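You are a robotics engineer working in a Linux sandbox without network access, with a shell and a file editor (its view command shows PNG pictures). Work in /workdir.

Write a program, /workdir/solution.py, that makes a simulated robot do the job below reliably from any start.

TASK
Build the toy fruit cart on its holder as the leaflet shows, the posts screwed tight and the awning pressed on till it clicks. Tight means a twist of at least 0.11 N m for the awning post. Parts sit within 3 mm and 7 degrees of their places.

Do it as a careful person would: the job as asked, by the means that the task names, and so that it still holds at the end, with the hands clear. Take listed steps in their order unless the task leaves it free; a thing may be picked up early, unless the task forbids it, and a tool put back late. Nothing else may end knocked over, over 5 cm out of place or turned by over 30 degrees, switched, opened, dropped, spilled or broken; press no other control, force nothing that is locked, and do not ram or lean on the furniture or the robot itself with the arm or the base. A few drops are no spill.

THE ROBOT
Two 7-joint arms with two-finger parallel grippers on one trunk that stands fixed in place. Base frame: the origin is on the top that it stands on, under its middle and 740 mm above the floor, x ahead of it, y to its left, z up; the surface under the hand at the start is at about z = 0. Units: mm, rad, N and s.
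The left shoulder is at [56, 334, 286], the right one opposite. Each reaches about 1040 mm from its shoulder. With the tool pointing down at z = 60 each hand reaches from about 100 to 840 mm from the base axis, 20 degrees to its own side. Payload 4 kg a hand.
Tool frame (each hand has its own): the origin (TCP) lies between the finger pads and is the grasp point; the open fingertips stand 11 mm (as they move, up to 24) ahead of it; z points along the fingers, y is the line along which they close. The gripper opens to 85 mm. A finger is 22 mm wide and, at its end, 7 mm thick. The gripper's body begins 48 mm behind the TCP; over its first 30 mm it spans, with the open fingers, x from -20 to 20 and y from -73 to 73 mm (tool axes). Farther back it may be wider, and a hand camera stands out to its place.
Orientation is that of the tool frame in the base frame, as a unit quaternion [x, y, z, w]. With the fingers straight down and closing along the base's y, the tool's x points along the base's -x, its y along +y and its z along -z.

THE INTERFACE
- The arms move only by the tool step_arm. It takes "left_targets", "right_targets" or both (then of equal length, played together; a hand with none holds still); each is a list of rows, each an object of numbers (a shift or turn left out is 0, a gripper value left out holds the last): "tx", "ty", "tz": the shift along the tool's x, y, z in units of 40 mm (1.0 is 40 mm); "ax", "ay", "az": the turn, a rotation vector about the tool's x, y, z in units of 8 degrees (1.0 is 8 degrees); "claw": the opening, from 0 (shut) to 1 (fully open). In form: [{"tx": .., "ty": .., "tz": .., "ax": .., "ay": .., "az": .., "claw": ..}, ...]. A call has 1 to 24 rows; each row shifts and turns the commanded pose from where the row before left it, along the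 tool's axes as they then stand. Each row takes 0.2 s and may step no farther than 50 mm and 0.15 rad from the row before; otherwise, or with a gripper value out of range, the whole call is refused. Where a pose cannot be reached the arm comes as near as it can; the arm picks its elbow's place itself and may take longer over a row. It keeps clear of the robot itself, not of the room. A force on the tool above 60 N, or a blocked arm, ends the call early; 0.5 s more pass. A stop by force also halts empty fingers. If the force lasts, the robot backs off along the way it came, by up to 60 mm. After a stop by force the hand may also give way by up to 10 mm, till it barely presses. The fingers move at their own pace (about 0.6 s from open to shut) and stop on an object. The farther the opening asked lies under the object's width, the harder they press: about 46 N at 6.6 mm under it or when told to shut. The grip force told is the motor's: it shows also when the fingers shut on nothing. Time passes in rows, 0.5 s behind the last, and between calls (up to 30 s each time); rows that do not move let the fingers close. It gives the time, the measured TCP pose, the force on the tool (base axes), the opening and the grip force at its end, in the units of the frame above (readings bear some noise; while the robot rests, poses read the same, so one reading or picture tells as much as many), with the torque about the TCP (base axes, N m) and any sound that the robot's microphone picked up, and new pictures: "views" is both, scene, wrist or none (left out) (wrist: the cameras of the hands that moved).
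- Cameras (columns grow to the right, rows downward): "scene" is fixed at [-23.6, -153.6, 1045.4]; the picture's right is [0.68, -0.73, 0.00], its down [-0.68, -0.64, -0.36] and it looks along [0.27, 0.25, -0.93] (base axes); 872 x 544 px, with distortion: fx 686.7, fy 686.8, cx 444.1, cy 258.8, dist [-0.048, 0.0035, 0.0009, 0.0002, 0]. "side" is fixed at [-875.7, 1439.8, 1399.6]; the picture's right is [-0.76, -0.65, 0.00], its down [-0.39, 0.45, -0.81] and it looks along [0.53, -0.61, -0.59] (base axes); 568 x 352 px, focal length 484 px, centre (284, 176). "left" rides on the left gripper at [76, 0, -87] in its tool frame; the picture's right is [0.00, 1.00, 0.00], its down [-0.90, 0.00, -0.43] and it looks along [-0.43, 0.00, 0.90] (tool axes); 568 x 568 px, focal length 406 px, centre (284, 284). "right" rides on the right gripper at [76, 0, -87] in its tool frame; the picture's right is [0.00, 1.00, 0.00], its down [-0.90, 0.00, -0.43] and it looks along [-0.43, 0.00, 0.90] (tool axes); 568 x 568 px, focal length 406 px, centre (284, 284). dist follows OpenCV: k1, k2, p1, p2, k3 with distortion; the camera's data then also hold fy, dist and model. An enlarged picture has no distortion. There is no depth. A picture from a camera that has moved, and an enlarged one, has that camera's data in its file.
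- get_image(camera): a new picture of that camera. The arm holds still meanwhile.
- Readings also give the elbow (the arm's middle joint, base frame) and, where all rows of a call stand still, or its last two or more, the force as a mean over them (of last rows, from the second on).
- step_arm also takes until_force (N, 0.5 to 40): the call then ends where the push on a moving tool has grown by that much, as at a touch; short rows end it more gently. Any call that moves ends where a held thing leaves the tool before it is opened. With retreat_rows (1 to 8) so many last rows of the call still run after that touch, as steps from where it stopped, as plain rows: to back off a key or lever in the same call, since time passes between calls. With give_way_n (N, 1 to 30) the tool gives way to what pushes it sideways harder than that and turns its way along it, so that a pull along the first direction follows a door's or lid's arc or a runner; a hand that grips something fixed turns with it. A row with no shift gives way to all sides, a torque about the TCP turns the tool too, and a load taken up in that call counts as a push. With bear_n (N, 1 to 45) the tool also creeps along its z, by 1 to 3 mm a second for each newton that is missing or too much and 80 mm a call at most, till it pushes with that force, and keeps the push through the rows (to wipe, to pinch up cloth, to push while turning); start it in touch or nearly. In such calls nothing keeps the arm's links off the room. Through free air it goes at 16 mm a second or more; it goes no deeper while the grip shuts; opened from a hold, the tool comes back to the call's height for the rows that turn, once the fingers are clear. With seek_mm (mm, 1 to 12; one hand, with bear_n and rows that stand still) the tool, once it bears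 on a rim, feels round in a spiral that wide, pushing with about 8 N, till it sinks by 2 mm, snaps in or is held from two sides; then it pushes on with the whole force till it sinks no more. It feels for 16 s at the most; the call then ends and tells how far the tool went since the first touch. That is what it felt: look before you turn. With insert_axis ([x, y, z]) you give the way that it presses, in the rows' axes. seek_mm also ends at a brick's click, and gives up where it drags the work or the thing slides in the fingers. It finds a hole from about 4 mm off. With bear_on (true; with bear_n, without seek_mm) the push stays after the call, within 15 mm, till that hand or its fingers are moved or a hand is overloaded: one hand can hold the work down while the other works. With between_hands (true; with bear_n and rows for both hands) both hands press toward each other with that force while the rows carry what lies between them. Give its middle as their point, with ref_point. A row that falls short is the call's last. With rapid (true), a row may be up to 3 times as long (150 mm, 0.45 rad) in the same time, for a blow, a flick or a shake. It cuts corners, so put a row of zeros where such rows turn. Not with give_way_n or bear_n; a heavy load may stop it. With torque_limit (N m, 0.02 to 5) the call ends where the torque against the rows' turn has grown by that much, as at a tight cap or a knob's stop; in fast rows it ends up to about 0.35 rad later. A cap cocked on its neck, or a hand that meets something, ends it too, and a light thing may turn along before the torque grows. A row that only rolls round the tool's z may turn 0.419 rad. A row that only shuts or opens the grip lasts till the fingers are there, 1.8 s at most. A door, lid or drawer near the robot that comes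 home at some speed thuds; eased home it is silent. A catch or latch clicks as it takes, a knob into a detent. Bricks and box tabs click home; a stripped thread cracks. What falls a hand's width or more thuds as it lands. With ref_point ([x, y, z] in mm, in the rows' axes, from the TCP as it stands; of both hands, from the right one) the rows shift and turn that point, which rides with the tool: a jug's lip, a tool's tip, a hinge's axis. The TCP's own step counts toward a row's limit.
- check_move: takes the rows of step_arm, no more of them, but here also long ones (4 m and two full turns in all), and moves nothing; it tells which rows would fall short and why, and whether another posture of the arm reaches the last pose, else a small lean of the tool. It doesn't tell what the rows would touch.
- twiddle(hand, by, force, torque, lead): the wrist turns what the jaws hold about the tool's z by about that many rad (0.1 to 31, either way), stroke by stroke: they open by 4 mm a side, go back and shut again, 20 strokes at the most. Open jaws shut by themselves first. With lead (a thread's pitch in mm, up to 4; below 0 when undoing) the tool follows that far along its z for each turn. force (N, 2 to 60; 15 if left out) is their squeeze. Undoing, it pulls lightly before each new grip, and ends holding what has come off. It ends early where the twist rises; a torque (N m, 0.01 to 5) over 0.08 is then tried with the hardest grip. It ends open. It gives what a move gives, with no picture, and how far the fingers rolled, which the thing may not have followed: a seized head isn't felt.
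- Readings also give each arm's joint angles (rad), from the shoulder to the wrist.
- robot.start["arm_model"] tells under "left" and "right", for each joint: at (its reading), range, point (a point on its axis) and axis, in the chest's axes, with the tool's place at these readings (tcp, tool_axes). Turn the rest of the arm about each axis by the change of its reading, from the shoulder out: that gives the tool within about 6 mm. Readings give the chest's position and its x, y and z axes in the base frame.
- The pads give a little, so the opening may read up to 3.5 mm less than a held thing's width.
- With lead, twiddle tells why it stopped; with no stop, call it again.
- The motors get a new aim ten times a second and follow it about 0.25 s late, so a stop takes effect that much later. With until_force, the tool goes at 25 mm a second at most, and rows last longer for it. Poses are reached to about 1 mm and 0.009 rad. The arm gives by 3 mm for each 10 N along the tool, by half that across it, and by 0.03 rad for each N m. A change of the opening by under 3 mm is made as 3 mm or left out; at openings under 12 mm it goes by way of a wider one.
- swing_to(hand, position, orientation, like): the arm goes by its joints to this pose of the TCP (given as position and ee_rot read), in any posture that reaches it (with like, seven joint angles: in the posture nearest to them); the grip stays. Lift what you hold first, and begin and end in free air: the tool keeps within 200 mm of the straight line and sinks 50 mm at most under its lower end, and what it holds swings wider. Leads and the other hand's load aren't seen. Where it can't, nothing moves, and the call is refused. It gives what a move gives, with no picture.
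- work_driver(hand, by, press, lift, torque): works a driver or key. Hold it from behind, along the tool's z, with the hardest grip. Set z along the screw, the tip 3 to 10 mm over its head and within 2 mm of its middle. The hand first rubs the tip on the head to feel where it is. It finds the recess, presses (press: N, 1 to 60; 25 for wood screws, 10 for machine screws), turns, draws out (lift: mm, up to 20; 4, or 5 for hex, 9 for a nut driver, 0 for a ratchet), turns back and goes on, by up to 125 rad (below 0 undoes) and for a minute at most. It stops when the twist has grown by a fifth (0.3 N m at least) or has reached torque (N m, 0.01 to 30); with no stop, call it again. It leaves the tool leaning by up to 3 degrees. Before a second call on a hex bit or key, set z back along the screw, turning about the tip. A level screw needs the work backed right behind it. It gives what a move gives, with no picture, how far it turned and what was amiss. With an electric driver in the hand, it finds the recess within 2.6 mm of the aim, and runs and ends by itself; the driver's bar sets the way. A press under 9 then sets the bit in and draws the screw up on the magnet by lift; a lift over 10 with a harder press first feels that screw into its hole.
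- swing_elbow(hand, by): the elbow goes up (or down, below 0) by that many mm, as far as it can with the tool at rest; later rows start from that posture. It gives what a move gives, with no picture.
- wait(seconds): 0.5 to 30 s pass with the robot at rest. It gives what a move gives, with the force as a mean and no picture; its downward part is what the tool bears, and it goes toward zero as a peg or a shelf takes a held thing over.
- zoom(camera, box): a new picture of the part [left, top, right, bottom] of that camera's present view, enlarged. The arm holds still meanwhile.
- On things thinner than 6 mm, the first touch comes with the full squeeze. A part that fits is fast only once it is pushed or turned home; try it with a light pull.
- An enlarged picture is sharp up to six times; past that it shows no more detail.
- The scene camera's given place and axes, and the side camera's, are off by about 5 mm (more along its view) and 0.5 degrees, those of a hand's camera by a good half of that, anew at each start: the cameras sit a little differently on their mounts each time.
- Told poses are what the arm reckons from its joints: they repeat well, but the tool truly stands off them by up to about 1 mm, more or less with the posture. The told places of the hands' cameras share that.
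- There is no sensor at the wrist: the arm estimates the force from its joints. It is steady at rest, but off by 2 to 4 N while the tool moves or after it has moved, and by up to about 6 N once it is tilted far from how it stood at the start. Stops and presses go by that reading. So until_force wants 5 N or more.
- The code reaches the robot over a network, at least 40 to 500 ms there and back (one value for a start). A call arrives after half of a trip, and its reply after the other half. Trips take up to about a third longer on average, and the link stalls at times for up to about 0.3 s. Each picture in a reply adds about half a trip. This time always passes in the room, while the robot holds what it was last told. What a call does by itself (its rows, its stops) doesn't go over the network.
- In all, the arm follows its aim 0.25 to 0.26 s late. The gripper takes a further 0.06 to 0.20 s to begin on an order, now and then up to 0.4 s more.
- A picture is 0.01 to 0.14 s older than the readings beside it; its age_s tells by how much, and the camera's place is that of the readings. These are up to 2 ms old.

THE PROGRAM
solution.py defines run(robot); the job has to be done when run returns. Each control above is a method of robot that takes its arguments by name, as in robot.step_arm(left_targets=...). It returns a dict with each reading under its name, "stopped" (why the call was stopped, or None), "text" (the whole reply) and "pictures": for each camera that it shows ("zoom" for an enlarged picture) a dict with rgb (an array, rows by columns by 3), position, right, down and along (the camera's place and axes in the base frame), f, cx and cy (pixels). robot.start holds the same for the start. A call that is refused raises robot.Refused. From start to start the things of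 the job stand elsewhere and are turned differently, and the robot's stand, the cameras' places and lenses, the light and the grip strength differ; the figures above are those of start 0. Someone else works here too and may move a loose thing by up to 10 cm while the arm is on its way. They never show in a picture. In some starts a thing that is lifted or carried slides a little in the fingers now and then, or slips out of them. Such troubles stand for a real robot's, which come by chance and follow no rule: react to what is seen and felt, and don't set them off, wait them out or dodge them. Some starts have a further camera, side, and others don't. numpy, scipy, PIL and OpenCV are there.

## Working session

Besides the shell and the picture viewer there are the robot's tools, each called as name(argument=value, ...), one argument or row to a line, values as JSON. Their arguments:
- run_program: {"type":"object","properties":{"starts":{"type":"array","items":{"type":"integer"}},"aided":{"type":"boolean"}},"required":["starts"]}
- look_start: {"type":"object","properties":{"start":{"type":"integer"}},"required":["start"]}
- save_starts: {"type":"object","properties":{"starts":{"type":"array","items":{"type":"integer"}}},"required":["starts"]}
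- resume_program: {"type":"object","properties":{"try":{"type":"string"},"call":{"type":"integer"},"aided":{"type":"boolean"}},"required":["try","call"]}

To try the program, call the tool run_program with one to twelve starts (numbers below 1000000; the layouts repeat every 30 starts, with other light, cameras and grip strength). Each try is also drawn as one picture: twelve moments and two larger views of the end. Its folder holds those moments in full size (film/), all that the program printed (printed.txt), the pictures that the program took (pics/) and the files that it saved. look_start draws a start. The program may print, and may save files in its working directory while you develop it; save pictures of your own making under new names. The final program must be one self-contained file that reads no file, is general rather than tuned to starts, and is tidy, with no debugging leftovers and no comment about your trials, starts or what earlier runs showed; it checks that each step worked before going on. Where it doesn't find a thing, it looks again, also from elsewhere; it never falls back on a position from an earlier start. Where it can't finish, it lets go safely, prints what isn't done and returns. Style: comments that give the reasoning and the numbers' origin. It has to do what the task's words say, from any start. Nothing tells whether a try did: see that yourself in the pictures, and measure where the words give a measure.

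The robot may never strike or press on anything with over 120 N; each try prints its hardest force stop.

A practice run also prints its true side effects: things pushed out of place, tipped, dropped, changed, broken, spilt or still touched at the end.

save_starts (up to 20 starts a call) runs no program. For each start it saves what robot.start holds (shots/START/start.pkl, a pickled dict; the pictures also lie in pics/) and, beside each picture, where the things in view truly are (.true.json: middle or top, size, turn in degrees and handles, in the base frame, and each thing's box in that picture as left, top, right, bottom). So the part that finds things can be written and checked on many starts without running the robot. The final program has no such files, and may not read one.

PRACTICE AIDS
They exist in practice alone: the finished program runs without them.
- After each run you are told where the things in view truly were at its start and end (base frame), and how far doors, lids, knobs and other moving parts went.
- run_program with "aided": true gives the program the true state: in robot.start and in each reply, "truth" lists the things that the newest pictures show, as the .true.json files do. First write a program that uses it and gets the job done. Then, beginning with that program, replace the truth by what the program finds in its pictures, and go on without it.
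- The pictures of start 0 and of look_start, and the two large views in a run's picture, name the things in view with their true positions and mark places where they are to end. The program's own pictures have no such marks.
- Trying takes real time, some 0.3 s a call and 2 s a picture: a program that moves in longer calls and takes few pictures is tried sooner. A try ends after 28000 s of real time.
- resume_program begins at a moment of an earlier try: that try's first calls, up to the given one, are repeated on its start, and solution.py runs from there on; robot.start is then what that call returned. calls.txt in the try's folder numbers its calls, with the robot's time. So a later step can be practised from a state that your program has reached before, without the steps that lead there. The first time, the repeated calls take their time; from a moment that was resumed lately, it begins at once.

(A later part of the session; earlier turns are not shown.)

```bash
cd /workdir && cat src/e_world.py src/f_plan.py
```

```text
# ---------------------------------------------------------------- what is where

# The things to find, in the order of the search: how many there are, and after how many degrees each looks the same.
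# Large and plain things come first, as they hide or mimic the others.
INVENTORY = {"awning": (1, 180), "chassis": (1, 180), "wheels": (2, 180), "post": (2, 15), "handle": (1, 360),
             "purple": (1, 180), "orange": (1, 180), "green": (1, 180), "deck": (1, 180), "holder": (1, 180),
             "sign": (1, 180), "carton": (1, 180), "wheel rest": (1, 180), "sign rest": (1, 180)}
SCENERY = ("carton", "sign rest", "wheel rest")

# Turns about the upright after which a thing looks nearly the same, but would not fit.
NEAR_TWINS = {"chassis": 180, "purple": 90, "orange": 90, "green": 90}


def standing(name):
    """The pose of a thing that stands the right way up at the origin; the sign stands in its rest."""
    return lifted(resting(SHAPES[name]), 4 * (name == "sign"))


class Thing:
    def __init__(self, name, pose):
        self.name, self.shape, self.pose = name, SHAPES[name], pose
        self.step = None        # the number of the leaflet's step, once it is fitted
        self.lost = False       # it is not where `pose` says, though probably near
        self.failures = []      # the holds that came to nothing where it now lies
        self.laid_at = []       # where it was put down before; if it has to move on, that spot was no good

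    @property
    def middle(self):
        return carry(self.pose, self.shape.middle)

    @property
    def top(self):
        return carry(self.pose, self.shape.corners)[:, 2].max()

    @property
    def on_cart(self):
        return self.step is not None

    def put(self, pose):
        """Round things look the same when rolled. Their frames are kept so that one of their grips lies level."""
        if self.name == "wheels" and abs(pose[2, 1]) < 0.9:
            pose = pose @ turn(y=math.degrees(math.atan2(pose[2, 0], pose[2, 2])))
        if self.name == "post" and tilt(pose) > 3:
            pose = pose @ turn(z=math.degrees(math.atan2(pose[2, 1], pose[2, 0])))
        self.pose, self.lost = pose, False


class World:
    def __init__(self, arms):
        self.things, self.walls = [], []
        self.low, self.high = np.array([-100.0, -750.0]), np.array([800.0, 750.0])      # the table's corners
        self.columns = {arm: shift(*arm.shoulder[:2]) for arm in arms}

    def named(self, name):
        return [thing for thing in self.things if thing.name == name]

    def seen(self, *without):
        """(shape, pose) of what may show in a picture."""
        return ([(thing.shape, thing.pose) for thing in self.things if thing not in without and not thing.lost]
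                + [(MAST, np.eye(4))] + [(COLUMN, pose) for pose in self.columns.values()])

    def obstacles(self, arm, *without):
        parked = [(PARKED_ARM, pose) for other, pose in self.columns.items() if other is not arm]
        return self.seen(arm.held, *without) + parked + self.walls

    def on_table(self, points, margin=0.0):
        return np.all((points[..., :2] > self.low + margin) & (points[..., :2] < self.high - margin), axis=-1)

    def find_table(self, views):
        """The table is the largest patch of its brown. Walls may stand right at its far edge and its ends."""
        xs, ys = np.arange(-300, 1100, 10), np.arange(-1000, 1000, 10)
        points = np.stack(np.meshgrid(xs, ys, [0.0], indexing="ij"), -1)[:, :, 0]
        brown = np.max([view.sample(view.grid_shares @ colours_of("wood") * view.free(()), view.project(points) / 3)
                        for view in views], 0)
        brown = cv2.morphologyEx((brown > 0.6).astype(np.uint8), cv2.MORPH_OPEN, np.ones((3, 3)))
        _, labels = cv2.connectedComponents(brown)
        top = labels == np.bincount(labels[brown > 0]).argmax()
        xs, ys = xs[top.sum(1) > 0.2 * top.sum(1).max()], ys[top.sum(0) > 0.2 * top.sum(0).max()]
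        self.fence(np.array([xs[0], ys[0]], float), np.array([xs[-1], ys[-1]], float))
        self.find_leaflet(views, points, brown)

    def fence(self, low, high):
        self.low, self.high = low, high
        (x0, y0), (x1, y1), up = low, high, (0, 1200)
        self.walls = [(Shape(Solid(points), spacing=400), np.eye(4))
                      for points in (block((x1, x1 + 300), (y0, y1), up), block((x0, x1), (y0 - 300, y0), up),
                                     block((x0, x1), (y1, y1 + 300), up))]

    def find_leaflet(self, views, points, brown):
        """The leaflet is as pale as the walls. But it is a notch in the table's brown, which fringes its foot."""
        probes = np.array(list(product(range(-255, 256, 30), range(-141, 0, 30), [0])))
        under = (np.abs(probes[:, 0]) < 210) & (probes[:, 1] > -96)
        spots, options = points[self.on_table(points, 60) & (brown == 0)], []
        for yaw in range(0, 360, 5):
            cells = (spots[:, None] + carry(turn(z=yaw), probes) - points[0, 0]) / 10 + 0.5
            wood = View.sample(brown.astype(np.float32), cells[..., 1::-1])
            worth = wood[:, ~under].mean(1) - 2 * wood[:, under].mean(1)
            options.append((worth.max(), shift(*spots[worth.argmax()]) @ turn(z=yaw)))
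        pose = max(options, key=lambda option: option[0])[1]
        fit = measure(SHAPES["leaflet"], pose, views, (), (20, 20, 0.01, 0.01, 0.01, 3), (35, 12, 8))
        self.things.append(Thing("leaflet", fit.pose))

    def look_for(self, name, views, count=1, without=(), near=None):
        """Poses at which the views show such a thing standing, the best first. What is known already is left out."""
        shape, others = SHAPES[name], self.seen(*without)
        slack = max(10, shape.radius / 6)

        def allowed(points):
            return self.on_table(points) & (near is None or norm(points[..., :2] - near[:2], axis=-1) < 150 + shape.radius)

        found = []
        search = Search(shape, standing(name), views, [view.free(others) for view in views])
        for pose, ratings in search.best(allowed, count + 3, np.arange(0, INVENTORY[name][1], 15), max(5, shape.radius / 9)):
            view = views[np.argmax(ratings / [view.mm_per_pixel(pose[:3, 3]) for view in views])]
            fit = measure(shape, pose, [view], others, (slack, slack, 0.1, 0.02, 0.02, 8), (1.8 * slack, 4, 2))
            found.append((np.sort(ratings)[-2:].mean() + fit.share, fit.pose))
        poses = []
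        for worth, pose in sorted(found, key=lambda entry: -entry[0]):
            if worth > 0.8 and all(norm((pose - other)[:2, 3]) > 20 for other in poses):
                poses.append(pose)
        return poses[:count]

    def take_stock(self, views):
        """Looks for all that is not known yet. Returns the names of the kit's parts that are still missing."""
        for name, (count, _) in INVENTORY.items():
            missing = count - len(self.named(name))
            for pose in self.look_for(name, views, missing) if missing else ():
                self.things.append(Thing(name, pose))
        return [name for name, (count, _) in INVENTORY.items() if name not in SCENERY and len(self.named(name)) < count]
# ---------------------------------------------------------------- the leaflet's steps

class Step(NamedTuple):
    name: str
    place: np.ndarray   # in the cart's frame, which is that of the chassis
    entry: float        # how far above its place the part first meets the cart
    guides: tuple       # the parts that it goes into, and is aimed by
    aside: float        # how far to the side the part has to be held for these to show


ON_HOLDER = shift(z=16)
STEPS = [Step("chassis", np.eye(4), 10, ("holder",), 65),
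         Step("wheels", shift(-50, 0, 14), 10, ("chassis",), 0),
         Step("wheels", shift(50, 0, 14), 10, ("chassis",), 0),
         Step("handle", shift(-80, 0, 4.5), 36.5, ("chassis",), 35),
         Step("deck", shift(z=21), 20, ("chassis",), 70),
         Step("post", shift(-80, 0, 26), 15, ("chassis", "deck"), 35),
         Step("post", shift(80, 0, 26), 15, ("chassis", "deck"), 35),
         Step("purple", shift(-44, 0, 26), 5, ("deck",), 55),
         Step("orange", shift(0, 0, 26), 5, ("deck",), 55),
         Step("green", shift(44, 0, 26), 5, ("deck",), 55),
         Step("awning", shift(z=111), 10, ("post",), 90),
         Step("sign", shift(z=132), 14, ("awning",), 30)]

FASTENED = ("post", "awning")       # these are turned or pressed home, along the tool's own axis
LIDS = ("deck", "awning")           # these shut the earlier parts in

# Turns about the upright that leave a part as it is, where these are not 0 and 180 degrees.
SYMMETRY = {"chassis": (0,), "handle": (0,), "post": range(0, 360, 30)}

# The room that the finished cart takes up, down to the table.
CART_ZONE = Shape(Solid(block((-75, 75), 41, (-15, 60))), Solid(block((-158, 122), 29, (-15, 60))))


@lru_cache(maxsize=None)
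def guide_shape(names):
    """These parts of the cart as one shape in the cart's frame."""
    members = [(SHAPES[step.name], step.place) for step in STEPS if step.name in names]
    return joined(members or [(SHAPES["holder"], inv(ON_HOLDER))])


# ---------------------------------------------------------------- ways to hold the parts

class Grip(NamedTuple):
    centre: tuple       # between the faces that the pads press on, in the part's frame
    depth: float        # how far the fingertips reach beyond that
    yaw: float          # at 0 the fingers close along the part's y
    width: float
    cost: float = 0.0
    steady: bool = True     # enough to fit the part with; else it serves only to move it


# The fingertips stay above the wheels that flank the deck.
PUNNET_GRIPS = [Grip((0, 0, 12.5), 0, 0, 44), Grip((0, 0, 12.5), 2.5, 90, 40, 10, False)]

# A wheel set is best held by one wheel, as its rest flanks the sleeve. The sign is held by its
# ends, so that it faces the camera.
GRIPS = {"chassis": [Grip((x, 0, 12), 5, 0, 58, abs(x)) for x in (0, -12, 12, -30, 30)],
         "wheels": [Grip((0, s * 36, 0), -9.5, 0, 10.2) for s in BOTH] + [Grip((0, 0, 0), 6.5, 90, 12, 10)]
         + [Grip((0, s * 36, 0), 9, 90, 50, 30) for s in BOTH],
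         "handle": [Grip((x, 0, 5.6), 2.6, 0, 11, abs(x + 35)) for x in (-35, -27)]
         + [Grip((-64, 0, 5.6), 2.6, 0, 44, 25, False), Grip((0, 0, 7.4), 4.4, 0, 21.8, 35, False)],
         "deck": [Grip((x, 0, 2.1), 0.9, 0, 58, abs(x)) for x in (0, -10, 10, -25, 25, -45, 45)]
         + [Grip((x, 0, 2.1), 0.9, 0, 58, 75, False) for x in (-75, 75)],
         "post": [Grip((0, 0, 84), 12, yaw, 16) for yaw in range(0, 180, 30)]
         + [Grip((0, 0, z), depth, 0, 16, 15, False) for z in (60, 35) for depth in (12, 4)],
         "purple": PUNNET_GRIPS, "orange": PUNNET_GRIPS, "green": PUNNET_GRIPS,
         "awning": [Grip((x, 0, 27.6), 4.6, 0, 19.8, abs(x)) for x in (0, -18, 18)],
         "sign": [Grip((0, 0, 25), 7, 90, 57.6)]}

# Besides upright, the ways in which a part that fell over can be laid on the table.
ON_A_SIDE = [turn(x=90), turn(x=-90), turn(y=90), turn(y=-90)]
LYING = {"post": [turn(y=-90)], "sign": ON_A_SIDE[:2], "wheels": ON_A_SIDE[:2],
         "purple": ON_A_SIDE, "orange": ON_A_SIDE, "green": ON_A_SIDE}

SLANT = 51          # degrees that the hand may lean: a part on its side is righted from +45 to -45
LEANS = [s * lean for lean in (8, 16, 24, 32, 40, 45, 49) for s in BOTH] + [0]
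RELEASE = 4.0       # mm that the fingers open to let go: the cart leaves little room


class Hold(NamedTuple):
    """One way to take a thing."""
    arm: Arm
    grip: Grip
    flip: float         # 0 or 180: on which side the camera is
    lean: float         # about the fingers' closing line
    pitch: float        # the same, by as much as the part has fallen over
    opening: float

    def tool(self, pose):
        """The tool's pose for a thing at this pose.

        A leaning pad (22 wide) is raised so that its corner goes no lower on the thing, nor into the table.
        On a part that lies flat only that corner bites, and so it is brought over the grip's centre."""
        grip, lean = self.grip, math.radians(self.lean)
        tips = (pose @ shift(*grip.centre) @ turn(z=grip.yaw) @ turn(y=self.pitch)
                @ shift(z=11 * abs(math.sin(lean)) - grip.depth) @ turn(z=self.flip) @ DOWN
                @ shift(8 * math.sin(2 * lean) * bool(self.pitch)) @ turn(y=self.lean))
        lowest = tips[2, 3] - 11 * abs(tips[2, 0]) - (grip.width / 2 + 7) * abs(tips[2, 1])
        return lifted(tips, max(0.0, 0.8 - lowest)) @ shift(z=-tip_reach(grip.width))

    def look_height(self, thing, pose):
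        """How far above the grasp the fingertips are 25 mm over the thing."""
        tips = carry(self.tool(pose), (0, 0, tip_reach(self.grip.width)))[2]
        return carry(pose, thing.shape.corners)[:, 2].max() + 25 - tips


class Planner:
    """Chooses holds and paths that keep the hand clear of all that the world knows of."""

    def __init__(self, world, arms):
        self.world, self.arms = world, arms

    def room(self, arm, tool, opening, obstacles, heights):
        """The hand's least clearance at these heights above the tool's pose."""
        least = 12.0
        for height in heights:
            pose, fingers = lifted(tool, height), finger_shape(round(opening))
            if not arm.reaches(pose) or bottom(HAND_BODY, pose) < 10 or bottom(fingers, pose) < -0.5:
                return -np.inf
            least = clearance([(fingers, pose), (HAND_BODY, pose)], obstacles, least)
            if least < 0:
                break
        return least

    def holds(self, thing, pose, busy):
        """All holds in reach with their costs, the cheapest first: upright, and by the arm that is out already."""
        options = []
        for arm, grip, flip, lean in product(self.arms, GRIPS[thing.name], (0, 180), LEANS):
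            up = (pose @ turn(z=grip.yaw))[2]
            pitch = math.degrees(math.atan2(up[0], up[2]))
            hold = Hold(arm, grip, flip, lean, pitch if abs(pitch) > 30 else 0, 0)
            tool = hold.tool(pose)
            slant = tilt(tool @ DOWN)
            angles = arm.posture(tool) if slant < SLANT and abs(tool[2, 1]) < 0.5 else None
            if angles is not None:
                cost = grip.cost + 0.6 * (abs(lean) + slant) + 40 * max(0.0, 1.0 - angles[3]) + 8 * (arm is not busy)
                cost += 10 * sum((old.grip == grip) + (old[:3] == hold[:3]) for old in thing.failures)
                options += [(cost + extra, hold._replace(opening=max(grip.width + spare, 14)))
                            for spare, extra in ((14, 0), (8, 8))]
        return sorted(options, key=lambda option: option[0])

    def room_to_take(self, thing, pose, hold):
        tool, top = hold.tool(pose), hold.look_height(thing, pose)
        own = self.room(hold.arm, tool, hold.opening, [(thing.shape, pose)], (0, top / 4))
        if own < 0:
            return own
        return self.room(hold.arm, tool, hold.opening, self.world.obstacles(hold.arm, thing), (0, top / 2, top))

    def goal_for(self, thing, hold, grip, step, cart):
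        """The turn of the part on its place with which it can be fitted as it sits in the tool, or None."""
        if tilt(grip @ DOWN) > (12 if thing.name in FASTENED else SLANT):
            return None
        obstacles, best = self.world.obstacles(hold.arm, thing), (np.inf, None)
        for yaw in SYMMETRY.get(thing.name, (0, 180)):
            pose = cart @ step.place @ turn(z=yaw) @ inv(grip)
            # The camera looks towards the tool's -x: the middle of the cart should lie that way.
            cost = (inv(pose) @ cart)[0, 3] + 0.05 * abs(hold.arm.polar(pose)[5] - 180)
            heights = 0, step.entry, step.entry + 45
            if cost < best[0] and self.room(hold.arm, pose, hold.grip.width + RELEASE, obstacles, heights) > -1:
                best = cost, turn(z=yaw)
        return best[1]

    def best_hold(self, thing, pose, busy, suits):
        """The cheapest hold with room for the fingers for which suits(hold, grip) is true, with its cost."""
        best = np.inf, None
        for cost, hold in self.holds(thing, pose, busy):
            if cost >= best[0]:
                break
            room = self.room_to_take(thing, pose, hold)
            cost += 5 * max(0.0, 7 - room)
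            if room > 1 and cost < best[0] and suits(hold, inv(hold.tool(pose)) @ pose):
                best = cost, hold
        return best

    def route(self, arm, goal, opening):
        """Poses that lead up, round the arm's base and down to the goal with room to spare, or None."""
        obstacles = self.world.obstacles(arm)

        def room(pose):
            return clearance(arm.parts(pose, opening), obstacles, 20)

        def lowest(pose):
            return min(bottom(*part) for part in arm.parts(pose, opening))

        def porch(pose):
            """A pose near this one with free air above it: the mast and the arms' bases overhang the table."""
            need = min(5, room(pose) - 2)
            for reach, bearing in [(0, 0)] + list(product((20, 45, 80), range(0, 360, 45))):
                out = shift(*carry(turn(z=bearing), (reach, 0, 0.4 * reach))) @ pose
                if (arm.reaches(out) and all(room(arm.raised(out, z)) > 12 for z in np.arange(out[2, 3] + 30, 400, 40))
                        and all(room(step) > need for step in arm.arc(pose, out))):
                    return out
            return pose

        def cruise(start, end):
            # A load goes as low as it can, where a slip does least harm. An empty hand goes over the height of a post.
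            floor = 0 if distance(start, end)[0] < 100 else 40 if arm.held else 130
            least = max(pose[2, 3] + floor - lowest(pose) for pose in (start, end))
            usual = least if arm.held and floor else max(least, start[2, 3], end[2, 3])
            levels = sorted(np.r_[np.arange(usual, least, -30), np.arange(usual, 440, 15)], key=lambda z: abs(z - usual))
            ends = room(start) - 2, room(end) - 2
            for margin, z in product((15, 6), levels):
                corners = [start, arm.raised(start, z), arm.raised(end, z), end]
                legs = [arm.arc(a, b) for a, b in zip(corners, corners[1:])]
                needs = min(margin, ends[0]), margin, min(margin, ends[1])
                if (arm.reaches(*legs[1]) and room(corners[1]) > margin
                        and all(room(pose) > need for leg, need in zip(legs, needs) for pose in leg)):
                    return corners
            return None

        def way(start, end):
            corners = cruise(start, end) or cruise(porch(start), porch(end))
            return corners and [start, *corners, end]

        def in_the_open(pose):
            return arm.from_polar(np.r_[arm.polar(arm.ready)[:5], arm.polar(pose)[5]])

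        # Where the hand has no room to roll on its way, it goes out into the open for that.
        corners = way(arm.aim, goal)
        if not corners:
            out, back = way(arm.aim, in_the_open(arm.aim)), way(in_the_open(goal), goal)
            if not (out and back):
                return None
            corners = out + back
        # The arm lags behind its aim; a row at rest keeps it from cutting the corner.
        return [pose for a, b in zip(corners, corners[1:]) if max(distance(a, b)) > 0.5
                for pose in arm.arc(a, b) + [b]] or [goal]
```

```bash
cd /workdir && sed -n 1,300p src/g_job.py
```

```text
# ---------------------------------------------------------------- the job

# How far off a pose may be, as three shifts and three turns.
ON_TABLE = (10, 10, 0.7, 0.7, 0.7, 6)
JUST_SEEN = (2, 2, 1, 1.5, 1.5, 2)
AS_GRASPED = (0.35, 0.5, 0.2, 0.7, 0.4, 1)
SLID = (4, 0.5, 4, 0.7, 5, 0.7)         # the pads fix a part along their closing line, but it can slide between them
ON_HOLDER_PINS = (4, 4, 0.7, 0.4, 0.8, 2)
ON_CART = (3, 3, 2, 2, 2, 3)

# Where a part that met a rim is tried next, in mm from its aim, along and across the cart.
PECKS = [(0, 0), (0, 0.6), (0, -0.6), (0.7, 0), (-0.7, 0), (0.6, 1.1), (-0.6, -1.1), (-0.6, 1.1), (0.6, -1.1)]

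PATIENCE = 8     # so many troubles end the job
ROUNDS = 80


class Job:
    def __init__(self, robot):
        self.robot = robot
        self.arms = [Arm(robot, "left"), Arm(robot, "right")]
        self.world = World(self.arms)
        self.planner = Planner(self.world, self.arms)
        self.arm = None         # the arm at work; the other one is parked
        self.cart = None        # the cart's frame, as the hand at work last saw it
        self.unsure = False     # something went wrong since the cart was last inspected
        self.inspected = None   # the steps that were still to do then

    # -- getting about

    def park(self):
        """Folds the arm up over its own base, out of the other's way."""
        self.travel(over(320, self.arm.side * 190, 380, self.arm.side * 135))
        self.arm.swing(self.arm.from_polar((-self.arm.side * 12, 170, 660, 0, -60, 180)))
        self.arm = None

    def use(self, arm):
        if arm is not self.arm:
            if self.arm:
                self.park()
            arm.swing(arm.ready)
            self.arm = arm

    def checked(self, reply):
        """Raises Trouble if the load is gone or the move was cut short."""
        self.check_load(reply)
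        if reply["stopped"]:
            raise Trouble(f"a move was stopped: {reply['stopped']}")
        return reply

    def check_load(self, reply):
        arm, thing = self.arm, self.arm.held
        if thing and (arm.opening < arm.held_width - 3.5 or "left the tool" in (reply["stopped"] or "")):
            arm.held, thing.lost = None, True
            raise Trouble(f"the {thing.name} slipped out of the fingers")

    def travel(self, goal, opening=None, look=False):
        arm = self.arm
        widest = arm.opening if opening is None else max(opening, arm.opening)
        way = self.planner.route(arm, goal, widest)
        if not way:
            raise Trouble("there is no clear way for the hand")
        reply = self.checked(arm.play(way, opening, look))
        if distance(arm.pose, goal)[0] > 8:
            raise Trouble("the arm fell short of its goal")
        return arm.view(reply) if look else None

    def can_look_from(self, pose):
        arm = self.arm
        return self.planner.room(arm, pose, 85, self.world.obstacles(arm), (0,)) > 11 and self.planner.route(arm, pose, 85)

    def viewpoint(self, spot, z, roll):
        """A pose in reach and clear of things from which the camera looks at about this spot, or None."""
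        arm = self.arm
        for inward, lean in product((0, 0.15, 0.3, 0.45), (0, 15)):
            x, y = spot[:2] + inward * (arm.ready[:2, 3] - spot[:2])
            polar = arm.polar(over(x, y, z, 0))
            polar[5] = roll
            # The camera stands 76 mm out and looks 25 degrees inward.
            polar = arm.polar(arm.from_polar(polar) @ shift(0.4 * (z - spot[2]) - 40))
            polar[1], polar[4], polar[5] = np.clip(polar[1], 250, 620), lean * np.sign(400 - polar[1]), roll
            pose = arm.from_polar(polar)
            if self.can_look_from(pose):
                return pose
        return None

    def look_round(self, spot, z, rolls=(60, 180, 300)):
        """Pictures of a spot from several sides."""
        poses = (self.viewpoint(spot, z, roll) for roll in rolls)
        return [self.travel(pose, 85, look=True) for pose in poses if pose is not None]

    def look_everywhere(self):
        """Yields one spot on the table after another, with pictures of it."""
        for arm in sorted(self.arms, key=lambda arm: arm is not self.arm):
            self.use(arm)
            for x, y in ((300, 60), (450, 150), (450, 400), (200, 450), (120, 150)):
                spot = np.array([x, arm.side * y, 0.0])
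                views = self.look_round(spot, 330, (100, 260))
                if views:
                    yield spot, views

    # -- finding things

    def survey(self):
        """Each hand looks ahead, outward, back and inward from above; the scene camera looks once both are parked."""
        views = []
        for arm in sorted(self.arms, key=lambda arm: abs(arm.pose[1, 3])):
            arm.rise(390 - arm.pose[2, 3], 35, opening=85)
            self.use(arm)
            for x, y, yaw in ((290, 200, 0), (330, 200, 90), (330, 170, 180), (380, 270, 270)):
                views.append(self.travel(over(x, arm.side * y, 380, arm.side * yaw), look=True))
            self.park()
        picture = self.robot.get_image(camera="scene")["pictures"]["scene"]
        views.append(View(picture, camera_of(picture)))
        self.world.find_table(views)
        missing, more = self.world.take_stock(views), self.look_everywhere()
        while missing:
            _, views = next(more, (None, None))
            if views is None:
                raise Trouble("not found: " + ", ".join(missing))
            missing = self.world.take_stock(views)

    def calibrate(self):
        """Looks at the holder from three sides, for the camera's true seat and the holder's handle end."""
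        arm, holder = self.arm, self.world.named("holder")[0]
        views = []
        for yaw, z in ((90, 250), (90, 140), (180, 170), (270, 140), (270, 250)):
            pose = over(*holder.pose[:2, 3], z, arm.side * yaw) @ shift(0.3 * (z - 100) - 10)
            views.append(self.travel(pose, 85, look=True))
        arm.correction, pose = calibrate(holder.shape, holder.pose, views, self.world.seen(holder))
        holder.pose = max(pose, pose @ turn(z=180), key=lambda pose: sum(lettering(view, pose) for view in views))
        self.cart = holder.pose @ ON_HOLDER

    def sight(self, thing, view):
        """Measures a loose thing where it was last known. Tells whether it is there."""
        others, z = self.world.seen(thing), thing.pose[2, 3]
        level = min(standing(thing.name)[2, 3], resting(thing.shape)[2, 3], key=lambda level: abs(level - z))
        if tilt(thing.pose) < 5 and abs(z - level) < 3:
            pose = shift(*thing.pose[:2, 3], level) @ turn(z=heading(thing.pose))
            fit = measure(thing.shape, pose, [view], others, ON_TABLE, (18, 3, 1.5, 1))
        else:
            fit = measure(thing.shape, thing.pose, [view], others, JUST_SEEN, (3, 2, 1))
        if thing.name in NEAR_TWINS:
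            twin = measure(thing.shape, fit.pose @ turn(z=NEAR_TWINS[thing.name]), [view], others, JUST_SEEN, (2, 1, 1))
            fit = max(fit, twin, key=lambda fit: fit.score)
        if fit.share > 0.5:
            thing.put(fit.pose)
        return fit.share > 0.5

    def find_near(self, thing, spot):
        """Looks for a thing all round a spot, whichever way up it lies. Tells whether it was found."""
        views = self.look_round(spot * (1, 1, 0), 230)
        others = self.world.seen(thing)
        fits = Tumbled(thing.shape, views, others).fits(spot, LYING.get(thing.name, [])) if len(views) > 1 else []
        for pose in self.world.look_for(thing.name, views, without=[thing], near=spot) if views else ():
            fits += [measure(thing.shape, pose @ turn(z=yaw), views, others, (3, 3, 2, 3, 3, 5), (4, 2, 1))
                     for yaw in {0, NEAR_TWINS.get(thing.name, 0)}]
        # A flat part's outline also fits upside down, sunk in the table; and a pose that is all but hidden proves nothing.
        fits = [fit for fit in fits if bottom(thing.shape, fit.pose) > -2.5
                and fit.count > 0.035 * len(views) * len(thing.shape.edges)]
        fit = max(fits, key=lambda fit: fit.score, default=None)
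        if fit and fit.share > 0.55:
            thing.put(fit.pose)
            thing.failures = []
        return not thing.lost

    def find_again(self, thing):
        """Looks for a thing that was dropped or moved: first near its last place, then all over the table."""
        if self.find_near(thing, thing.middle):
            return
        for spot, views in self.look_everywhere():
            spot = Tumbled(thing.shape, views, self.world.seen(thing)).lump(spot)
            if spot is not None and self.world.on_table(spot) and self.find_near(thing, spot):
                return
        raise Trouble(f"the {thing.name} cannot be found")

    def see_load(self, view):
        """Measures how the part sits in the fingers. Tells whether that worked.

        One picture tells a small thing's distance poorly. So the part is taken to sit about as it was
        grasped, unless clearly more of its outline fits where it has slid or swung to between the pads."""
        arm, thing = self.arm, self.arm.held
        others, pads = self.world.seen(thing), arm.pose @ shift(z=tip_reach(arm.held_width) - 6)

        def swung(angle):
            pose = pads @ turn(y=angle) @ inv(pads) @ thing.pose
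            return measure(thing.shape, pose, [view], others, SLID, (10, 2, 1, 1), arm.pose)

        firm = measure(thing.shape, thing.pose, [view], others, AS_GRASPED, (3, 2, 1, 1), pads)
        fits = [swung(0)]
        if max(firm.share, fits[0].share) < 0.5:
            fits += [fit for s in BOTH for angle in (12, 25, 40, 55, 70) if (fit := swung(s * angle)).share > 0.65]
        fit = max(fits, key=lambda fit: fit.score)
        if fit.score < 1.2 * firm.score or fit.count < 1.2 * firm.count:
            fit = firm
        if fit.share > 0.4:
            arm.grip, thing.pose = inv(arm.pose) @ fit.pose, fit.pose
        return fit.share > 0.4

    def see_cart(self, views, guides):
        """Measures the cart by these of its parts; all that is on it moves along. Tells whether that worked."""
        members = [thing for thing in self.world.things if thing.name in guides and (thing.on_cart or thing.name == "holder")]
        level = shift(*self.cart[:2, 3]) @ turn(z=heading(self.cart)) @ ON_HOLDER
        fit = measure(guide_shape(guides), level, views, self.world.seen(*members), ON_HOLDER_PINS, (8, 2, 1, 1))
        if fit.share > 0.45:
            for thing in self.world.things:
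                if thing.on_cart:
                    thing.pose = fit.pose @ inv(self.cart) @ thing.pose
            self.cart = fit.pose
        return fit.share > 0.45

    def place_of(self, thing, step):
        """The step's place, turned as nearly as may be like the thing."""
        return min((self.cart @ step.place @ turn(z=yaw) for yaw in SYMMETRY.get(thing.name, (0, 180))),
                   key=lambda place: distance(place, thing.pose)[1])

    def in_place(self, thing, step, above=0.0):
        """Is the thing in the step's place, or up to so much above it? The task allows 3 mm and 7 degrees."""
        off = untwist(inv(self.place_of(thing, step)) @ thing.pose)
        off[2] = max(off[2] - above, 0)     # it cannot be lower than its seat, though it may seem so
        off[5] *= thing.name != "post"
        return norm(off[:3]) < 2.7 and norm(off[3:]) < 6.5

    def sits_right(self, thing, step, views):
        """Measures a part that should be in the step's place. Tells whether it is."""
        fit = measure(thing.shape, self.place_of(thing, step), views, self.world.seen(thing), ON_CART, (4, 2, 1))
        thing.put(fit.pose)
        return fit.share > 0.4 and self.in_place(thing, step)

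    # -- taking and putting down

    def take(self, thing, hold):
        """Looks and grasps. Returns False if the look calls for a new plan."""
        self.use(hold.arm)
        arm, planned = hold.arm, thing.pose
        thing.failures.append(hold)
        pose = lifted(hold.tool(planned), hold.look_height(thing, planned))
        if not self.sight(thing, self.travel(pose, hold.opening, look=True)):
            thing.lost = True
            self.find_again(thing)
            return False
        if thing.name == "post":
            thing.pose = thing.pose @ turn(z=heading(inv(thing.pose) @ planned))
        mm, degrees = distance(planned, thing.pose)
        if mm > 15 or degrees > 12 or self.planner.room_to_take(thing, thing.pose, hold) < 1:
            thing.failures.pop()
            return False
        tool, top = hold.tool(thing.pose), hold.look_height(thing, thing.pose)
        self.checked(arm.line(lifted(tool, top - 13)))
        arm.line(tool, 4, until_force=10)
        if arm.pose[2, 3] > tool[2, 3] + 2:
            arm.rise(top)
            raise Trouble(f"the fingers met something on their way to the {thing.name}")
        arm.open_to(0)
        if not -3 < arm.opening - hold.grip.width < 1.5:
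            width = arm.opening
            arm.open_to(max(hold.opening, width + 6))
            arm.rise(top)
            raise Trouble(f"the fingers closed to {width:.1f} mm on the {thing.name}")
        # The pads have centred it between them and squared it up.
        arm.held, arm.held_width, arm.grip = thing, arm.opening, inv(arm.pose) @ thing.pose
        arm.grip[1, 3] = (inv(tool) @ thing.pose)[1, 3]
        return True

    def lift(self):
        """Slowly and straight up, out of whatever the thing stands in."""
        self.checked(self.arm.rise(18, 4))

    def let_go(self, spare):
        """Opens the fingers, draws them up and returns a picture of what they left."""
        arm, thing = self.arm, self.arm.held
        arm.held, thing.failures = None, []
        arm.open_to(max(arm.held_width + spare, 13))
        arm.rise(8, 4)
        return arm.view(arm.rise(max(10, thing.top - arm.pose[2, 3] + 50), 15, look=True))

    def free_spots(self, thing, attitude):
        """Poses of a thing on free table, near both to it and to the cart."""
        obstacles = self.world.seen(thing) + self.world.walls + [(CART_ZONE, self.cart)]
        spots = np.array(list(product(np.arange(120, 520, 30), np.arange(-420, 421, 30), [0])))
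        spots = [spot for spot in spots if all(norm(spot - old) > 50 for old in thing.laid_at)]
        for spot in sorted(spots, key=lambda spot: norm(spot - thing.middle) + 0.5 * norm(spot - self.cart[:3, 3])):
            for yaw in range(0, 360, 45):
                place = shift(*spot) @ turn(z=heading(self.cart) + yaw) @ resting(thing.shape, attitude)
                if self.world.on_table(spot, 100) and clearance([(thing.shape, place)], obstacles) > 25:
                    yield place

    def spot_for(self, thing, arm, grip, opening, attitude, step=None):
        """A free spot on which the thing can be set down as it sits in the tool, and then be got on with."""
        def promising(place):
            if tilt(place) < 1:
                return step is None or self.direct_hold(thing, place, step, arm)[0] < 30
            return self.planner.best_hold(thing, place, arm, lambda _, grip: tilt(grip @ DOWN) < SLANT - 4)[0] < 80

        if tilt(attitude @ inv(grip) @ DOWN) > SLANT:
            return None
        obstacles = self.world.obstacles(arm, thing)
        for _, place in zip(range(300), self.free_spots(thing, attitude)):
            if self.planner.room(arm, place @ inv(grip), opening, obstacles, (0, 30, 70)) > 8 and promising(place):
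                return place
```

```bash
cd /workdir && sed -n 300,600p src/g_job.py; cat zdev.py js.py
```

```text
                return place
        return None

    def direct_hold(self, thing, pose, step, busy):
        """The best hold that serves both to take the thing and to fit it, with its cost."""
        return self.planner.best_hold(thing, pose, busy, lambda hold, grip: hold.grip.steady and not hold.pitch
                                      and self.planner.goal_for(thing, hold, grip, step, self.cart) is not None)

    def lower(self, goal, force=6):
        """Lowers the load till it bears on something. Returns how far it then is above its goal."""
        arm = self.arm
        self.check_load(arm.line(lifted(goal, -2.5) @ inv(arm.grip), 2, until_force=force))
        return arm.held.pose[2, 3] - goal[2, 3]

    def set_down(self, place):
        arm, thing = self.arm, self.arm.held
        self.see_load(self.travel(lifted(place, 20) @ inv(arm.grip), look=True))
        self.checked(arm.line(lifted(place, 6) @ inv(arm.grip)))
        if self.lower(place) > 2:
            self.lower(place, 9)
        thing.laid_at.append(thing.middle * (1, 1, 0))
        thing.lost = not self.sight(thing, self.let_go(10))

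    def move_aside(self, thing, step=None):
        """Moves a thing to a free spot: out of the cart's way, or to where it can be held for its step.

        What has fallen over is set upright. Where the hand has no room for that, it is first laid elsewhere."""
        places = {}

        def suits(hold, grip):
            spots = (self.spot_for(thing, hold.arm, grip, hold.opening, attitude, step) for attitude in attitudes)
            places[hold] = next((place for place in spots if place is not None), None)
            return places[hold] is not None

        for attitudes in ([turn()], LYING.get(thing.name, [])):
            _, hold = self.planner.best_hold(thing, thing.pose, self.arm, suits)
            if hold:
                if self.take(thing, hold):
                    self.lift()
                    self.set_down(places[hold])
                return
        thing.lost = True       # a second look may show it otherwise
        raise Trouble(f"there is no way to take the {thing.name}")

    # -- fitting

    def aim(self, step, hold):
        """Brings the part to just over its place, by a picture of both it and the cart. Returns its goal."""
        arm, thing = self.arm, self.arm.held
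        spin = self.planner.goal_for(thing, hold, arm.grip, step, self.cart)
        if spin is None:
            raise Trouble(f"the {thing.name} cannot be fitted as it is held")
        above = lifted(self.cart @ step.place @ spin, step.entry + 20)
        obstacles = self.world.obstacles(arm)
        sides = [shift(*self.cart[:3, 1] * s * step.aside) @ lifted(above, rise) @ inv(arm.grip)
                 for rise in (0, 25, 50) for s in BOTH]
        sides.sort(key=lambda pose: (-arm.reaches(pose) * clearance(arm.parts(pose), obstacles, 10), distance(pose, arm.pose)[0]))
        for beside in sides[:2]:
            view = self.travel(beside, look=True)
            if self.see_load(view) and self.see_cart([view], step.guides):
                break
        else:
            raise Trouble(f"the {thing.name} or its place does not show as it should")
        goal = self.cart @ step.place @ spin
        self.checked(arm.line(lifted(goal, step.entry + 20) @ inv(arm.grip), 12))
        self.see_load(arm.view(self.checked(arm.line(lifted(goal, step.entry + 7) @ inv(arm.grip), 6, look=True))))
        self.checked(arm.line(lifted(goal, step.entry + 3) @ inv(arm.grip), 3))
        return goal

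    def wriggle(self, goal, height):
        """Circles while the load sinks onto a rim at this height above its goal, so that it slips over."""
        arm = self.arm
        self.checked(arm.line(lifted(goal, height + 1) @ inv(arm.grip), 3))
        spiral = [shift(*carry(turn(z=40 * k), (min(0.4 + k / 18, 1.6), 0, height - 1 - k / 14))) for k in range(36)]
        self.checked(arm.play([step @ goal @ inv(arm.grip) for step in spiral + [shift(z=height - 4)]]))

    def went_along(self, goal, slack):
        """Has the load come down to this pose? One that catches at an end swings in the fingers before it is felt."""
        self.see_load(self.arm.view())
        off = untwist(inv(goal) @ self.arm.held.pose)
        return off[2] < slack + 1.5 and norm(off[3:5]) < 4

    def insert(self, step, goal, pecks):
        """Lowers the part into its place. Where it meets the rim, it is raised and tried a little to one side."""
        arm, slack = self.arm, step.entry - 3 if step.name in FASTENED else 2.5
        short = step.entry - 9 if step.name == "handle" else 0      # the handle goes over the stud first
        for count, peck in zip(range(5), pecks):
            aim = shift(*self.cart[:3, :2] @ peck) @ goal
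            if count:
                self.checked(arm.rise(max(aim[2, 3] + step.entry + 3 - arm.held.pose[2, 3], 1), 2))
            if any(peck):
                self.checked(arm.line(lifted(aim, step.entry + 3) @ inv(arm.grip), 2))
            # The force reading is noisy, so that one stop alone proves nothing.
            if any(self.lower(lifted(aim, short)) < slack for _ in range(2)):
                break
        else:
            return False
        if short and self.went_along(lifted(aim, short - 2.5), slack):
            # Its eye has 0.5 mm of play on the square boss, and a miss would tip the cart before it is felt.
            self.wriggle(aim, 16.5)
            if not any(self.lower(aim, force) < slack for force in (6, 9)):
                return False
        return self.went_along(goal, slack)

    def screw(self, goal):
        """Turns the post down its stud until the twist has twice risen well past the task's 0.11 N m."""
        arm, thing = self.arm, self.arm.held
        (x, y), yaw = thing.pose[:2, 3], heading(arm.pose @ DOWN)
        arm.held, stops = None, 0
        arm.open_to(arm.held_width + 8)
        for _ in range(9):
            arm.play(arm.arc(arm.aim, over(x, y, arm.pose[2, 3], yaw)))     # the strokes drift off the axis
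            if stops == 2:
                break
            reply = arm.order(self.robot.twiddle, by=9, force=15, lead=1.25, torque=0.2)
            tight = "torque asked for" in (reply["stopped"] or "")
            stops = 0 if not tight else stops + 1 if reply["fingers rolled"] < 1 else 1
        arm.held, arm.grip = thing, inv(arm.pose) @ goal
        return stops == 2

    def press(self):
        """Bears down on the awning, harder and harder, until its catch is heard. Tells whether it was."""
        arm = self.arm

        def bear(force):
            reply = arm.play([arm.aim] * 6, bear_n=force)
            arm.aim = arm.pose
            return any(sound in (reply.get("heard") or "") for sound in ("snap", "click"))

        clicked = any(bear(force) for force in (15, 22, 30, 38, 45, 45))
        bear(7)     # eases off, to just above the force reading's error
        return clicked

    def bring(self, step, hold):
        """Carries the part from where it was grasped into its place. Returns that place."""
        arm, pecks = self.arm, cycle(PECKS)
        self.lift()
        for _ in range(4):
            goal = self.aim(step, hold)
            if self.insert(step, goal, pecks):
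                return goal
            short = bottom(arm.held.shape, lifted(goal, step.entry + 8)) - bottom(arm.held.shape, arm.held.pose)
            self.checked(arm.rise(max(short, 5), 3))
        raise Trouble(f"the {step.name} does not go in")

    def fit(self, number):
        """Does one of the leaflet's steps, or something towards it."""
        step = STEPS[number]
        loose = [thing for thing in self.world.named(step.name) if not thing.on_cart]
        started = [thing for thing in loose if step.name in FASTENED and self.in_place(thing, step, step.entry - 5)]
        (_, hold), thing = min([(self.direct_hold(thing, thing.pose, step, self.arm), thing)
                                for thing in started or [thing for thing in loose if self.in_the_way(thing)] or loose],
                               key=lambda option: option[0][0])
        if hold is None:
            return self.move_aside(thing, step)
        if not self.take(thing, hold):
            return
        goal = self.place_of(thing, step) if started else self.bring(step, hold)
        fast = self.screw(goal) if step.name == "post" else self.press() if step.name == "awning" else True
        seated = self.sits_right(thing, step, [self.let_go(RELEASE)])
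        # A second look decides about a part that does not show well from here.
        if not (fast and (seated or self.sits_right(thing, step, self.look_at_cart()))):
            thing.lost = True
            raise Trouble(f"the {thing.name} is not home")
        thing.step = number

    # -- the whole

    def in_the_way(self, thing):
        """Is it a loose part that lies where the cart is to stand?"""
        return (thing.name in GRIPS and not thing.on_cart
                and clearance([(thing.shape, thing.pose)], [(CART_ZONE, self.cart)]) < 4)

    def steps_to_do(self):
        return sorted(set(range(len(STEPS))) - {thing.step for thing in self.world.things})

    def look_at_cart(self):
        """Measures the cart in pictures from both its sides, and returns them."""
        fitted = [thing for thing in self.world.things if thing.on_cart]
        top = max([thing.top for thing in fitted] + [60])
        poses = (self.cart @ turn(z=90 * s) @ shift(-0.45 * top - 35, 0, top + 60) @ DOWN for s in BOTH)
        views = [self.travel(pose, 85, look=True) for pose in poses if self.can_look_from(pose)]
        self.see_cart(views, tuple(sorted({thing.name for thing in fitted} & {"chassis", "deck"})) or ("holder",))
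        return views

    def inspect(self):
        """Checks the parts that only lie on the cart and are not yet shut in. What has shifted counts as loose again."""
        fitted = [thing for thing in self.world.things if thing.on_cart]
        shut = max([thing.step + (thing.name in FASTENED) for thing in fitted if thing.name in LIDS + FASTENED] + [0])
        free = [thing for thing in fitted if thing.step >= shut]
        views = self.look_at_cart() if free else []
        for thing in free:
            if views and not self.sits_right(thing, STEPS[thing.step], views):
                thing.step, thing.lost = None, True
        self.find_lost()

    def find_lost(self):
        for thing in self.world.things:
            if thing.lost:
                self.find_again(thing)
                for number in self.steps_to_do():
                    if STEPS[number].name == thing.name not in FASTENED and self.in_place(thing, STEPS[number]):
                        thing.step = number

    def put_down(self):
        """Frees the hand."""
        arm, thing = self.arm, self.arm.held
        if thing:
            for attitude in [turn()] + LYING.get(thing.name, []):
                place = self.spot_for(thing, arm, arm.grip, arm.opening + 10, attitude)
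                if place is not None:
                    return self.set_down(place)
            raise Trouble(f"there is no room to put the {thing.name} down")

    def advance(self):
        """Does the next thing that needs doing. Tells whether the cart is complete."""
        self.put_down()
        self.find_lost()
        to_do = self.steps_to_do()
        if self.unsure or not to_do or STEPS[to_do[0]].name in LIDS and to_do != self.inspected:
            self.inspect()
            self.unsure, self.inspected, to_do = False, to_do, self.steps_to_do()
        if to_do:
            thing = next(filter(self.in_the_way, self.world.things), None)
            if thing and (thing.name != STEPS[to_do[0]].name or to_do[0] == 0):
                self.move_aside(thing)
            else:
                self.fit(to_do[0])
        return not to_do

    def work(self):
        troubles = 0
        for _ in range(ROUNDS):
            try:
                if self.advance():
                    return
            except (Trouble, self.robot.Refused) as trouble:
                print("Trouble:", trouble)
                troubles, self.unsure = troubles + 1, True
                if troubles == PATIENCE:
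                    break
        raise Trouble("too much went wrong")

    def build(self):
        self.survey()
        for arm in reversed(self.arms):
            self.use(arm)
            self.calibrate()
        self.work()

    def stand_back(self):
        """Puts down what the hand holds, if need be right where it is, and takes the hand away."""
        arm = self.arm

        def give_up_load():
            if arm.held:
                arm.line(lifted(arm.pose, 25 - arm.pose[2, 3]), 5, until_force=6)
                self.let_go(10)

        for action in (self.put_down, give_up_load, self.park) if arm else ():
            try:
                action()
            except (Trouble, self.robot.Refused) as trouble:
                print("Trouble:", trouble)


def run(robot):
    job = Job(robot)
    try:
        job.build()
        print("The cart is built.")
    except (Trouble, robot.Refused) as trouble:
        print(f"Stopped, as {trouble}. Not fitted:", ", ".join(STEPS[number].name for number in job.steps_to_do()))
    job.stand_back()
# ======== development harness
import pickle as _pk, time as _time, traceback as _tb, os as _os
np.set_printoptions(precision=2, suppress=True, linewidth=200)
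_LOG=[]; _REC=[]; _TR=[]
def log(*a):
    _LOG.append(' '.join(str(x) for x in a))
    if SAVE:
        with open('log.txt','a') as f: f.write(_LOG[-1]+'\n')
def _fmt(T): return f"[{T[0,3]:.1f} {T[1,3]:.1f} {T[2,3]:.1f} y{heading(T):.1f} t{angle_between(T[:3,2],(0,0,np.sign(T[2,2]) or 1)):.1f}]"
class _Robot:
    def __init__(s,robot,replay=None):
        s.r=robot; s.replay=list(replay[1:]) if replay else []; s.start=replay[0][2] if replay else robot.start; s.Refused=robot.Refused
        _REC.append(('start',{},{**s.start,'pictures':{}})); s.t=_time.process_time()
    def __getattr__(s,name):
        def call(**k):
            cpu=_time.process_time()-s.t
            if s.replay:
                n,_,r=s.replay.pop(0)
                if n!=name: raise RuntimeError(f'replay mismatch at {len(_REC)}: {n} vs {name}')
            elif _ARMED and name=='step_arm' and len(rows:=k.get('left_targets') or k.get('right_targets'))>=6:
                _ARMED.clear(); j=int(_RNG.integers(1,len(rows)-2)); rows=[dict(x) for x in rows[:j+2]]; w=_JOB[0].arm.held_width
                rows[j]['claw']=min(1.0,(w+14)/85); rows+=[{'claw':0.0}]
                r=dict(s.r.step_arm(**{_JOB[0].arm.name+'_targets':rows},views='none')); r['stopped']='INJECTED: the held thing left the tool'
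            else: r=getattr(s.r,name)(**k)
            _REC.append((name,k,{**r,'pictures':{c:{a:b for a,b in p.items() if a!='rgb'} for c,p in (r.get('pictures') or {}).items()}}))
            h='left' if 'left_targets' in k else 'right' if 'right_targets' in k else k.get('hand') or k.get('camera')
            o={a:b for a,b in k.items() if not a.endswith('targets') and a not in('hand','position','orientation','like') and b!='none'}
            txt=f"#{len(_REC)-1} {name} {h} n{len(k.get(str(h)+'_targets',[]))} {o or ''}"
            if f'{h}_position' in r:
                T=shift(*r[h+'_position']); T[:3,:3]=Rotation.from_quat(r[h+'_ee_rot']).as_matrix()
                extra=[l for l in r['text'].split('\n') if l.strip() and not l.startswith(('left_','right_','chest','clock','truth','head pan','left joints','right joints'))]
                txt+=f" t={r['clock']:.0f} {_fmt(T@inv(DOWN))} w{r[h+'_gripper_width']} F{np.array(r[h+'_contact_force'])} M{np.array(r[h+'_ft_torque'])} {(r['stopped'] or '').split(';')[0].replace('the force on the tool changed by as much as was asked','TOUCH')} {' | '.join(e for e in extra if not r['stopped'] or r['stopped'][:40] not in e)[:400]}"
            log(txt+(f' cpu{cpu:.0f}' if cpu>1.5 else ''))
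            s.t=_time.process_time()
            return r
        return call
_measure=measure; _FITS=[]
def measure(shape,pose,views,others,sigma,reaches,axes=None):
    f=_measure(shape,pose,views,others,sigma,reaches,axes)
    import sys
    who=sys._getframe(1).f_code.co_name
    if who not in('look_for','calibrate') and not(who=='<listcomp>' and sys._getframe(2).f_code.co_name=='calibrate'):
        n=[k for k,v in SHAPES.items() if v is shape]; A=shift(*carry(pose,shape.middle)) if axes is None else axes
        log(f"   {who} {n[0] if n else 'guide'} {_fmt(f.pose)} d{untwist(inv(A)@f.pose@inv(pose)@A)} share {f.share:.2f} score {f.score:.2f} fit{len(_FITS)}")
        _FITS.append(None if SAVE else (shape,f.pose,views,others) if KEEP is None or len(_FITS) in KEEP else None)
    return f
def _wrap(cls,name):
    f=getattr(cls,name)
    def g(self,*a,**k):
        d=[x.name+(_fmt(x.pose) if isinstance(x,Thing) else '') if hasattr(x,'name') else f'{x.arm.name} lean{x.lean} pitch{x.pitch:.0f} flip{x.flip} {x.grip[:4]} o{x.opening}' if isinstance(x,Hold) else x if isinstance(x,int) else '' for x in a]
        log(f"== {name}",*d)
        try: return f(self,*a,**k)
        except Trouble as e:
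            if not getattr(e,'told',0): log('!! TROUBLE',e); e.told=1
            if 'cannot be found' in str(e): raise RuntimeError('dev stop')
            if e.told==1:
                e.told=2; _TR.append(str(e))
                if _TR[-3:]==[str(e)]*3 and 'slipped' not in str(e): raise RuntimeError('dev stop, thrice the same')
            raise
    setattr(cls,name,g)
_stock=World.take_stock
def _take_stock(self,views):
    m=_stock(self,views); log('stock',self.low,self.high,' '.join(t.name+_fmt(t.pose) for t in self.things),'missing',m); return m
World.take_stock=_take_stock
_run=run; _print=print
def print(*a): log('PRINT',*a); (not QUIET) and _print(*a)
QUIET=True; KEEP=None; REPLAY=None; SAVE=True; SNAP=None; _SNAPS={}
def _snap(job):
    w=job.world
    return dict(clock=max(r[2].get('clock',0) for r in _REC[-3:]),things=[(t.name,t.pose.copy(),{k:v for k,v in t.__dict__.items() if k not in('name','pose','shape','failures')}) for t in w.things],low=w.low,high=w.high,cart=job.cart.copy(),arm=job.arm and job.arm.name,corr=[a.correction for a in job.arms],aims=[a.aim for a in job.arms])
def _restore(job,d):
    w=job.world
    for n,p,e in d['things']: t=Thing(n,p); t.__dict__.update(e); w.things.append(t)
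    w.fence(d['low'],d['high']); job.cart=d['cart']
    for a,c in zip(job.arms,d['corr']):
        a.correction=c
        if a.name==d['arm']: job.arm=a
_fit=Job.fit
def _fit2(self,step,*a):
    _SNAPS[len(_REC)-1+(SNAP[1] if SNAP else 0)]=dict(_snap(self),step=step); return _fit(self,step,*a)
Job.fit=_fit2
DROP=(); SEED=0; _ARMED=[]; _DONE=set(); _JOB=[]; _RNG=None
_aim=Job.aim
def _aim2(self,step,hold):
    global _RNG
    n=[i for i,x in enumerate(STEPS) if x is step][0]
    if _RNG is None: _RNG=np.random.default_rng(SEED+int(abs(self.cart[0,3])*1000)%1000)
    if n in DROP and n not in _DONE: _DONE.add(n); _ARMED.append(1); _JOB[:]=[self]
    return _aim(self,step,hold)
Job.aim=_aim2
#EXPERIMENT
for _n in ('take','move_aside','set_down','aim','insert','screw','press','fit','find_again','find_near','wriggle','calibrate','put_down_x','inspect','stand_back'):
    if hasattr(Job,_n): _wrap(Job,_n)
def run(robot):
    replay=None
    if REPLAY:
        import sys; sys.path.insert(0,'/workdir'); import recs; replay=recs.rec(*REPLAY)
    global SNAP
    st=replay[0][2] if replay else robot.start
    if st['clock']>0 and not SNAP:
        import glob
        best=(1e9,None)
        for p in sorted(glob.glob('/workdir/runs/*/snaps.pkl'))[::-1]:
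            if p<'/workdir/runs/026': break
            for n,d in _pk.load(open(p,'rb')).items():
                e=sum(norm(a[:3,3]-st[h+'_position']) for a,h in zip(d['aims'],('left','right')))+(abs(d['clock']-st['clock'])/30 if 'clock' in d else 0.3)
                if e<best[0]: best=(e,(p.split('/')[-2],n))
        SNAP=best[1]; log('SNAP',best)
    try:
        if SNAP:
            d=_pk.load(open(f'/workdir/runs/{SNAP[0]}/snaps.pkl','rb'))[SNAP[1]]
            pass
            job=Job(_Robot(robot,replay)); _restore(job,d)
            job.work(); job.stand_back()
        else: _run(_Robot(robot,replay))
    except Exception as e:
        log(repr(e) if isinstance(e,Trouble) else _tb.format_exc()); _print('EXC',repr(e))
    finally:
        if SAVE:
            open('log.txt','w').write('\n'.join(_LOG)+'\n'); _pk.dump(_REC,open('rec.pkl','wb')); _pk.dump(_SNAPS,open('snaps.pkl','wb'))
# a job restored from a snapshot, with the current code, no robot
import os; os.environ['OMP_NUM_THREADS']='1'; os.environ['OPENBLAS_NUM_THREADS']='1'
import pickle,numpy as np,time
exec(compile(open('/workdir/solution.py').read(),'/workdir/solution.py','exec'))
SAVE=False; print=_print
def job_from(run,n):
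    R=pickle.load(open(f'/workdir/runs/{run}/rec.pkl','rb'))
    class Rb: start=R[0][2]; Refused=KeyError
    job=Job(Rb); d=pickle.load(open(f'/workdir/runs/{run}/snaps.pkl','rb'))[n]; _restore(job,d)
    for a,p in zip(job.arms,d['aims']): a.aim=a.pose=p
    return job
```

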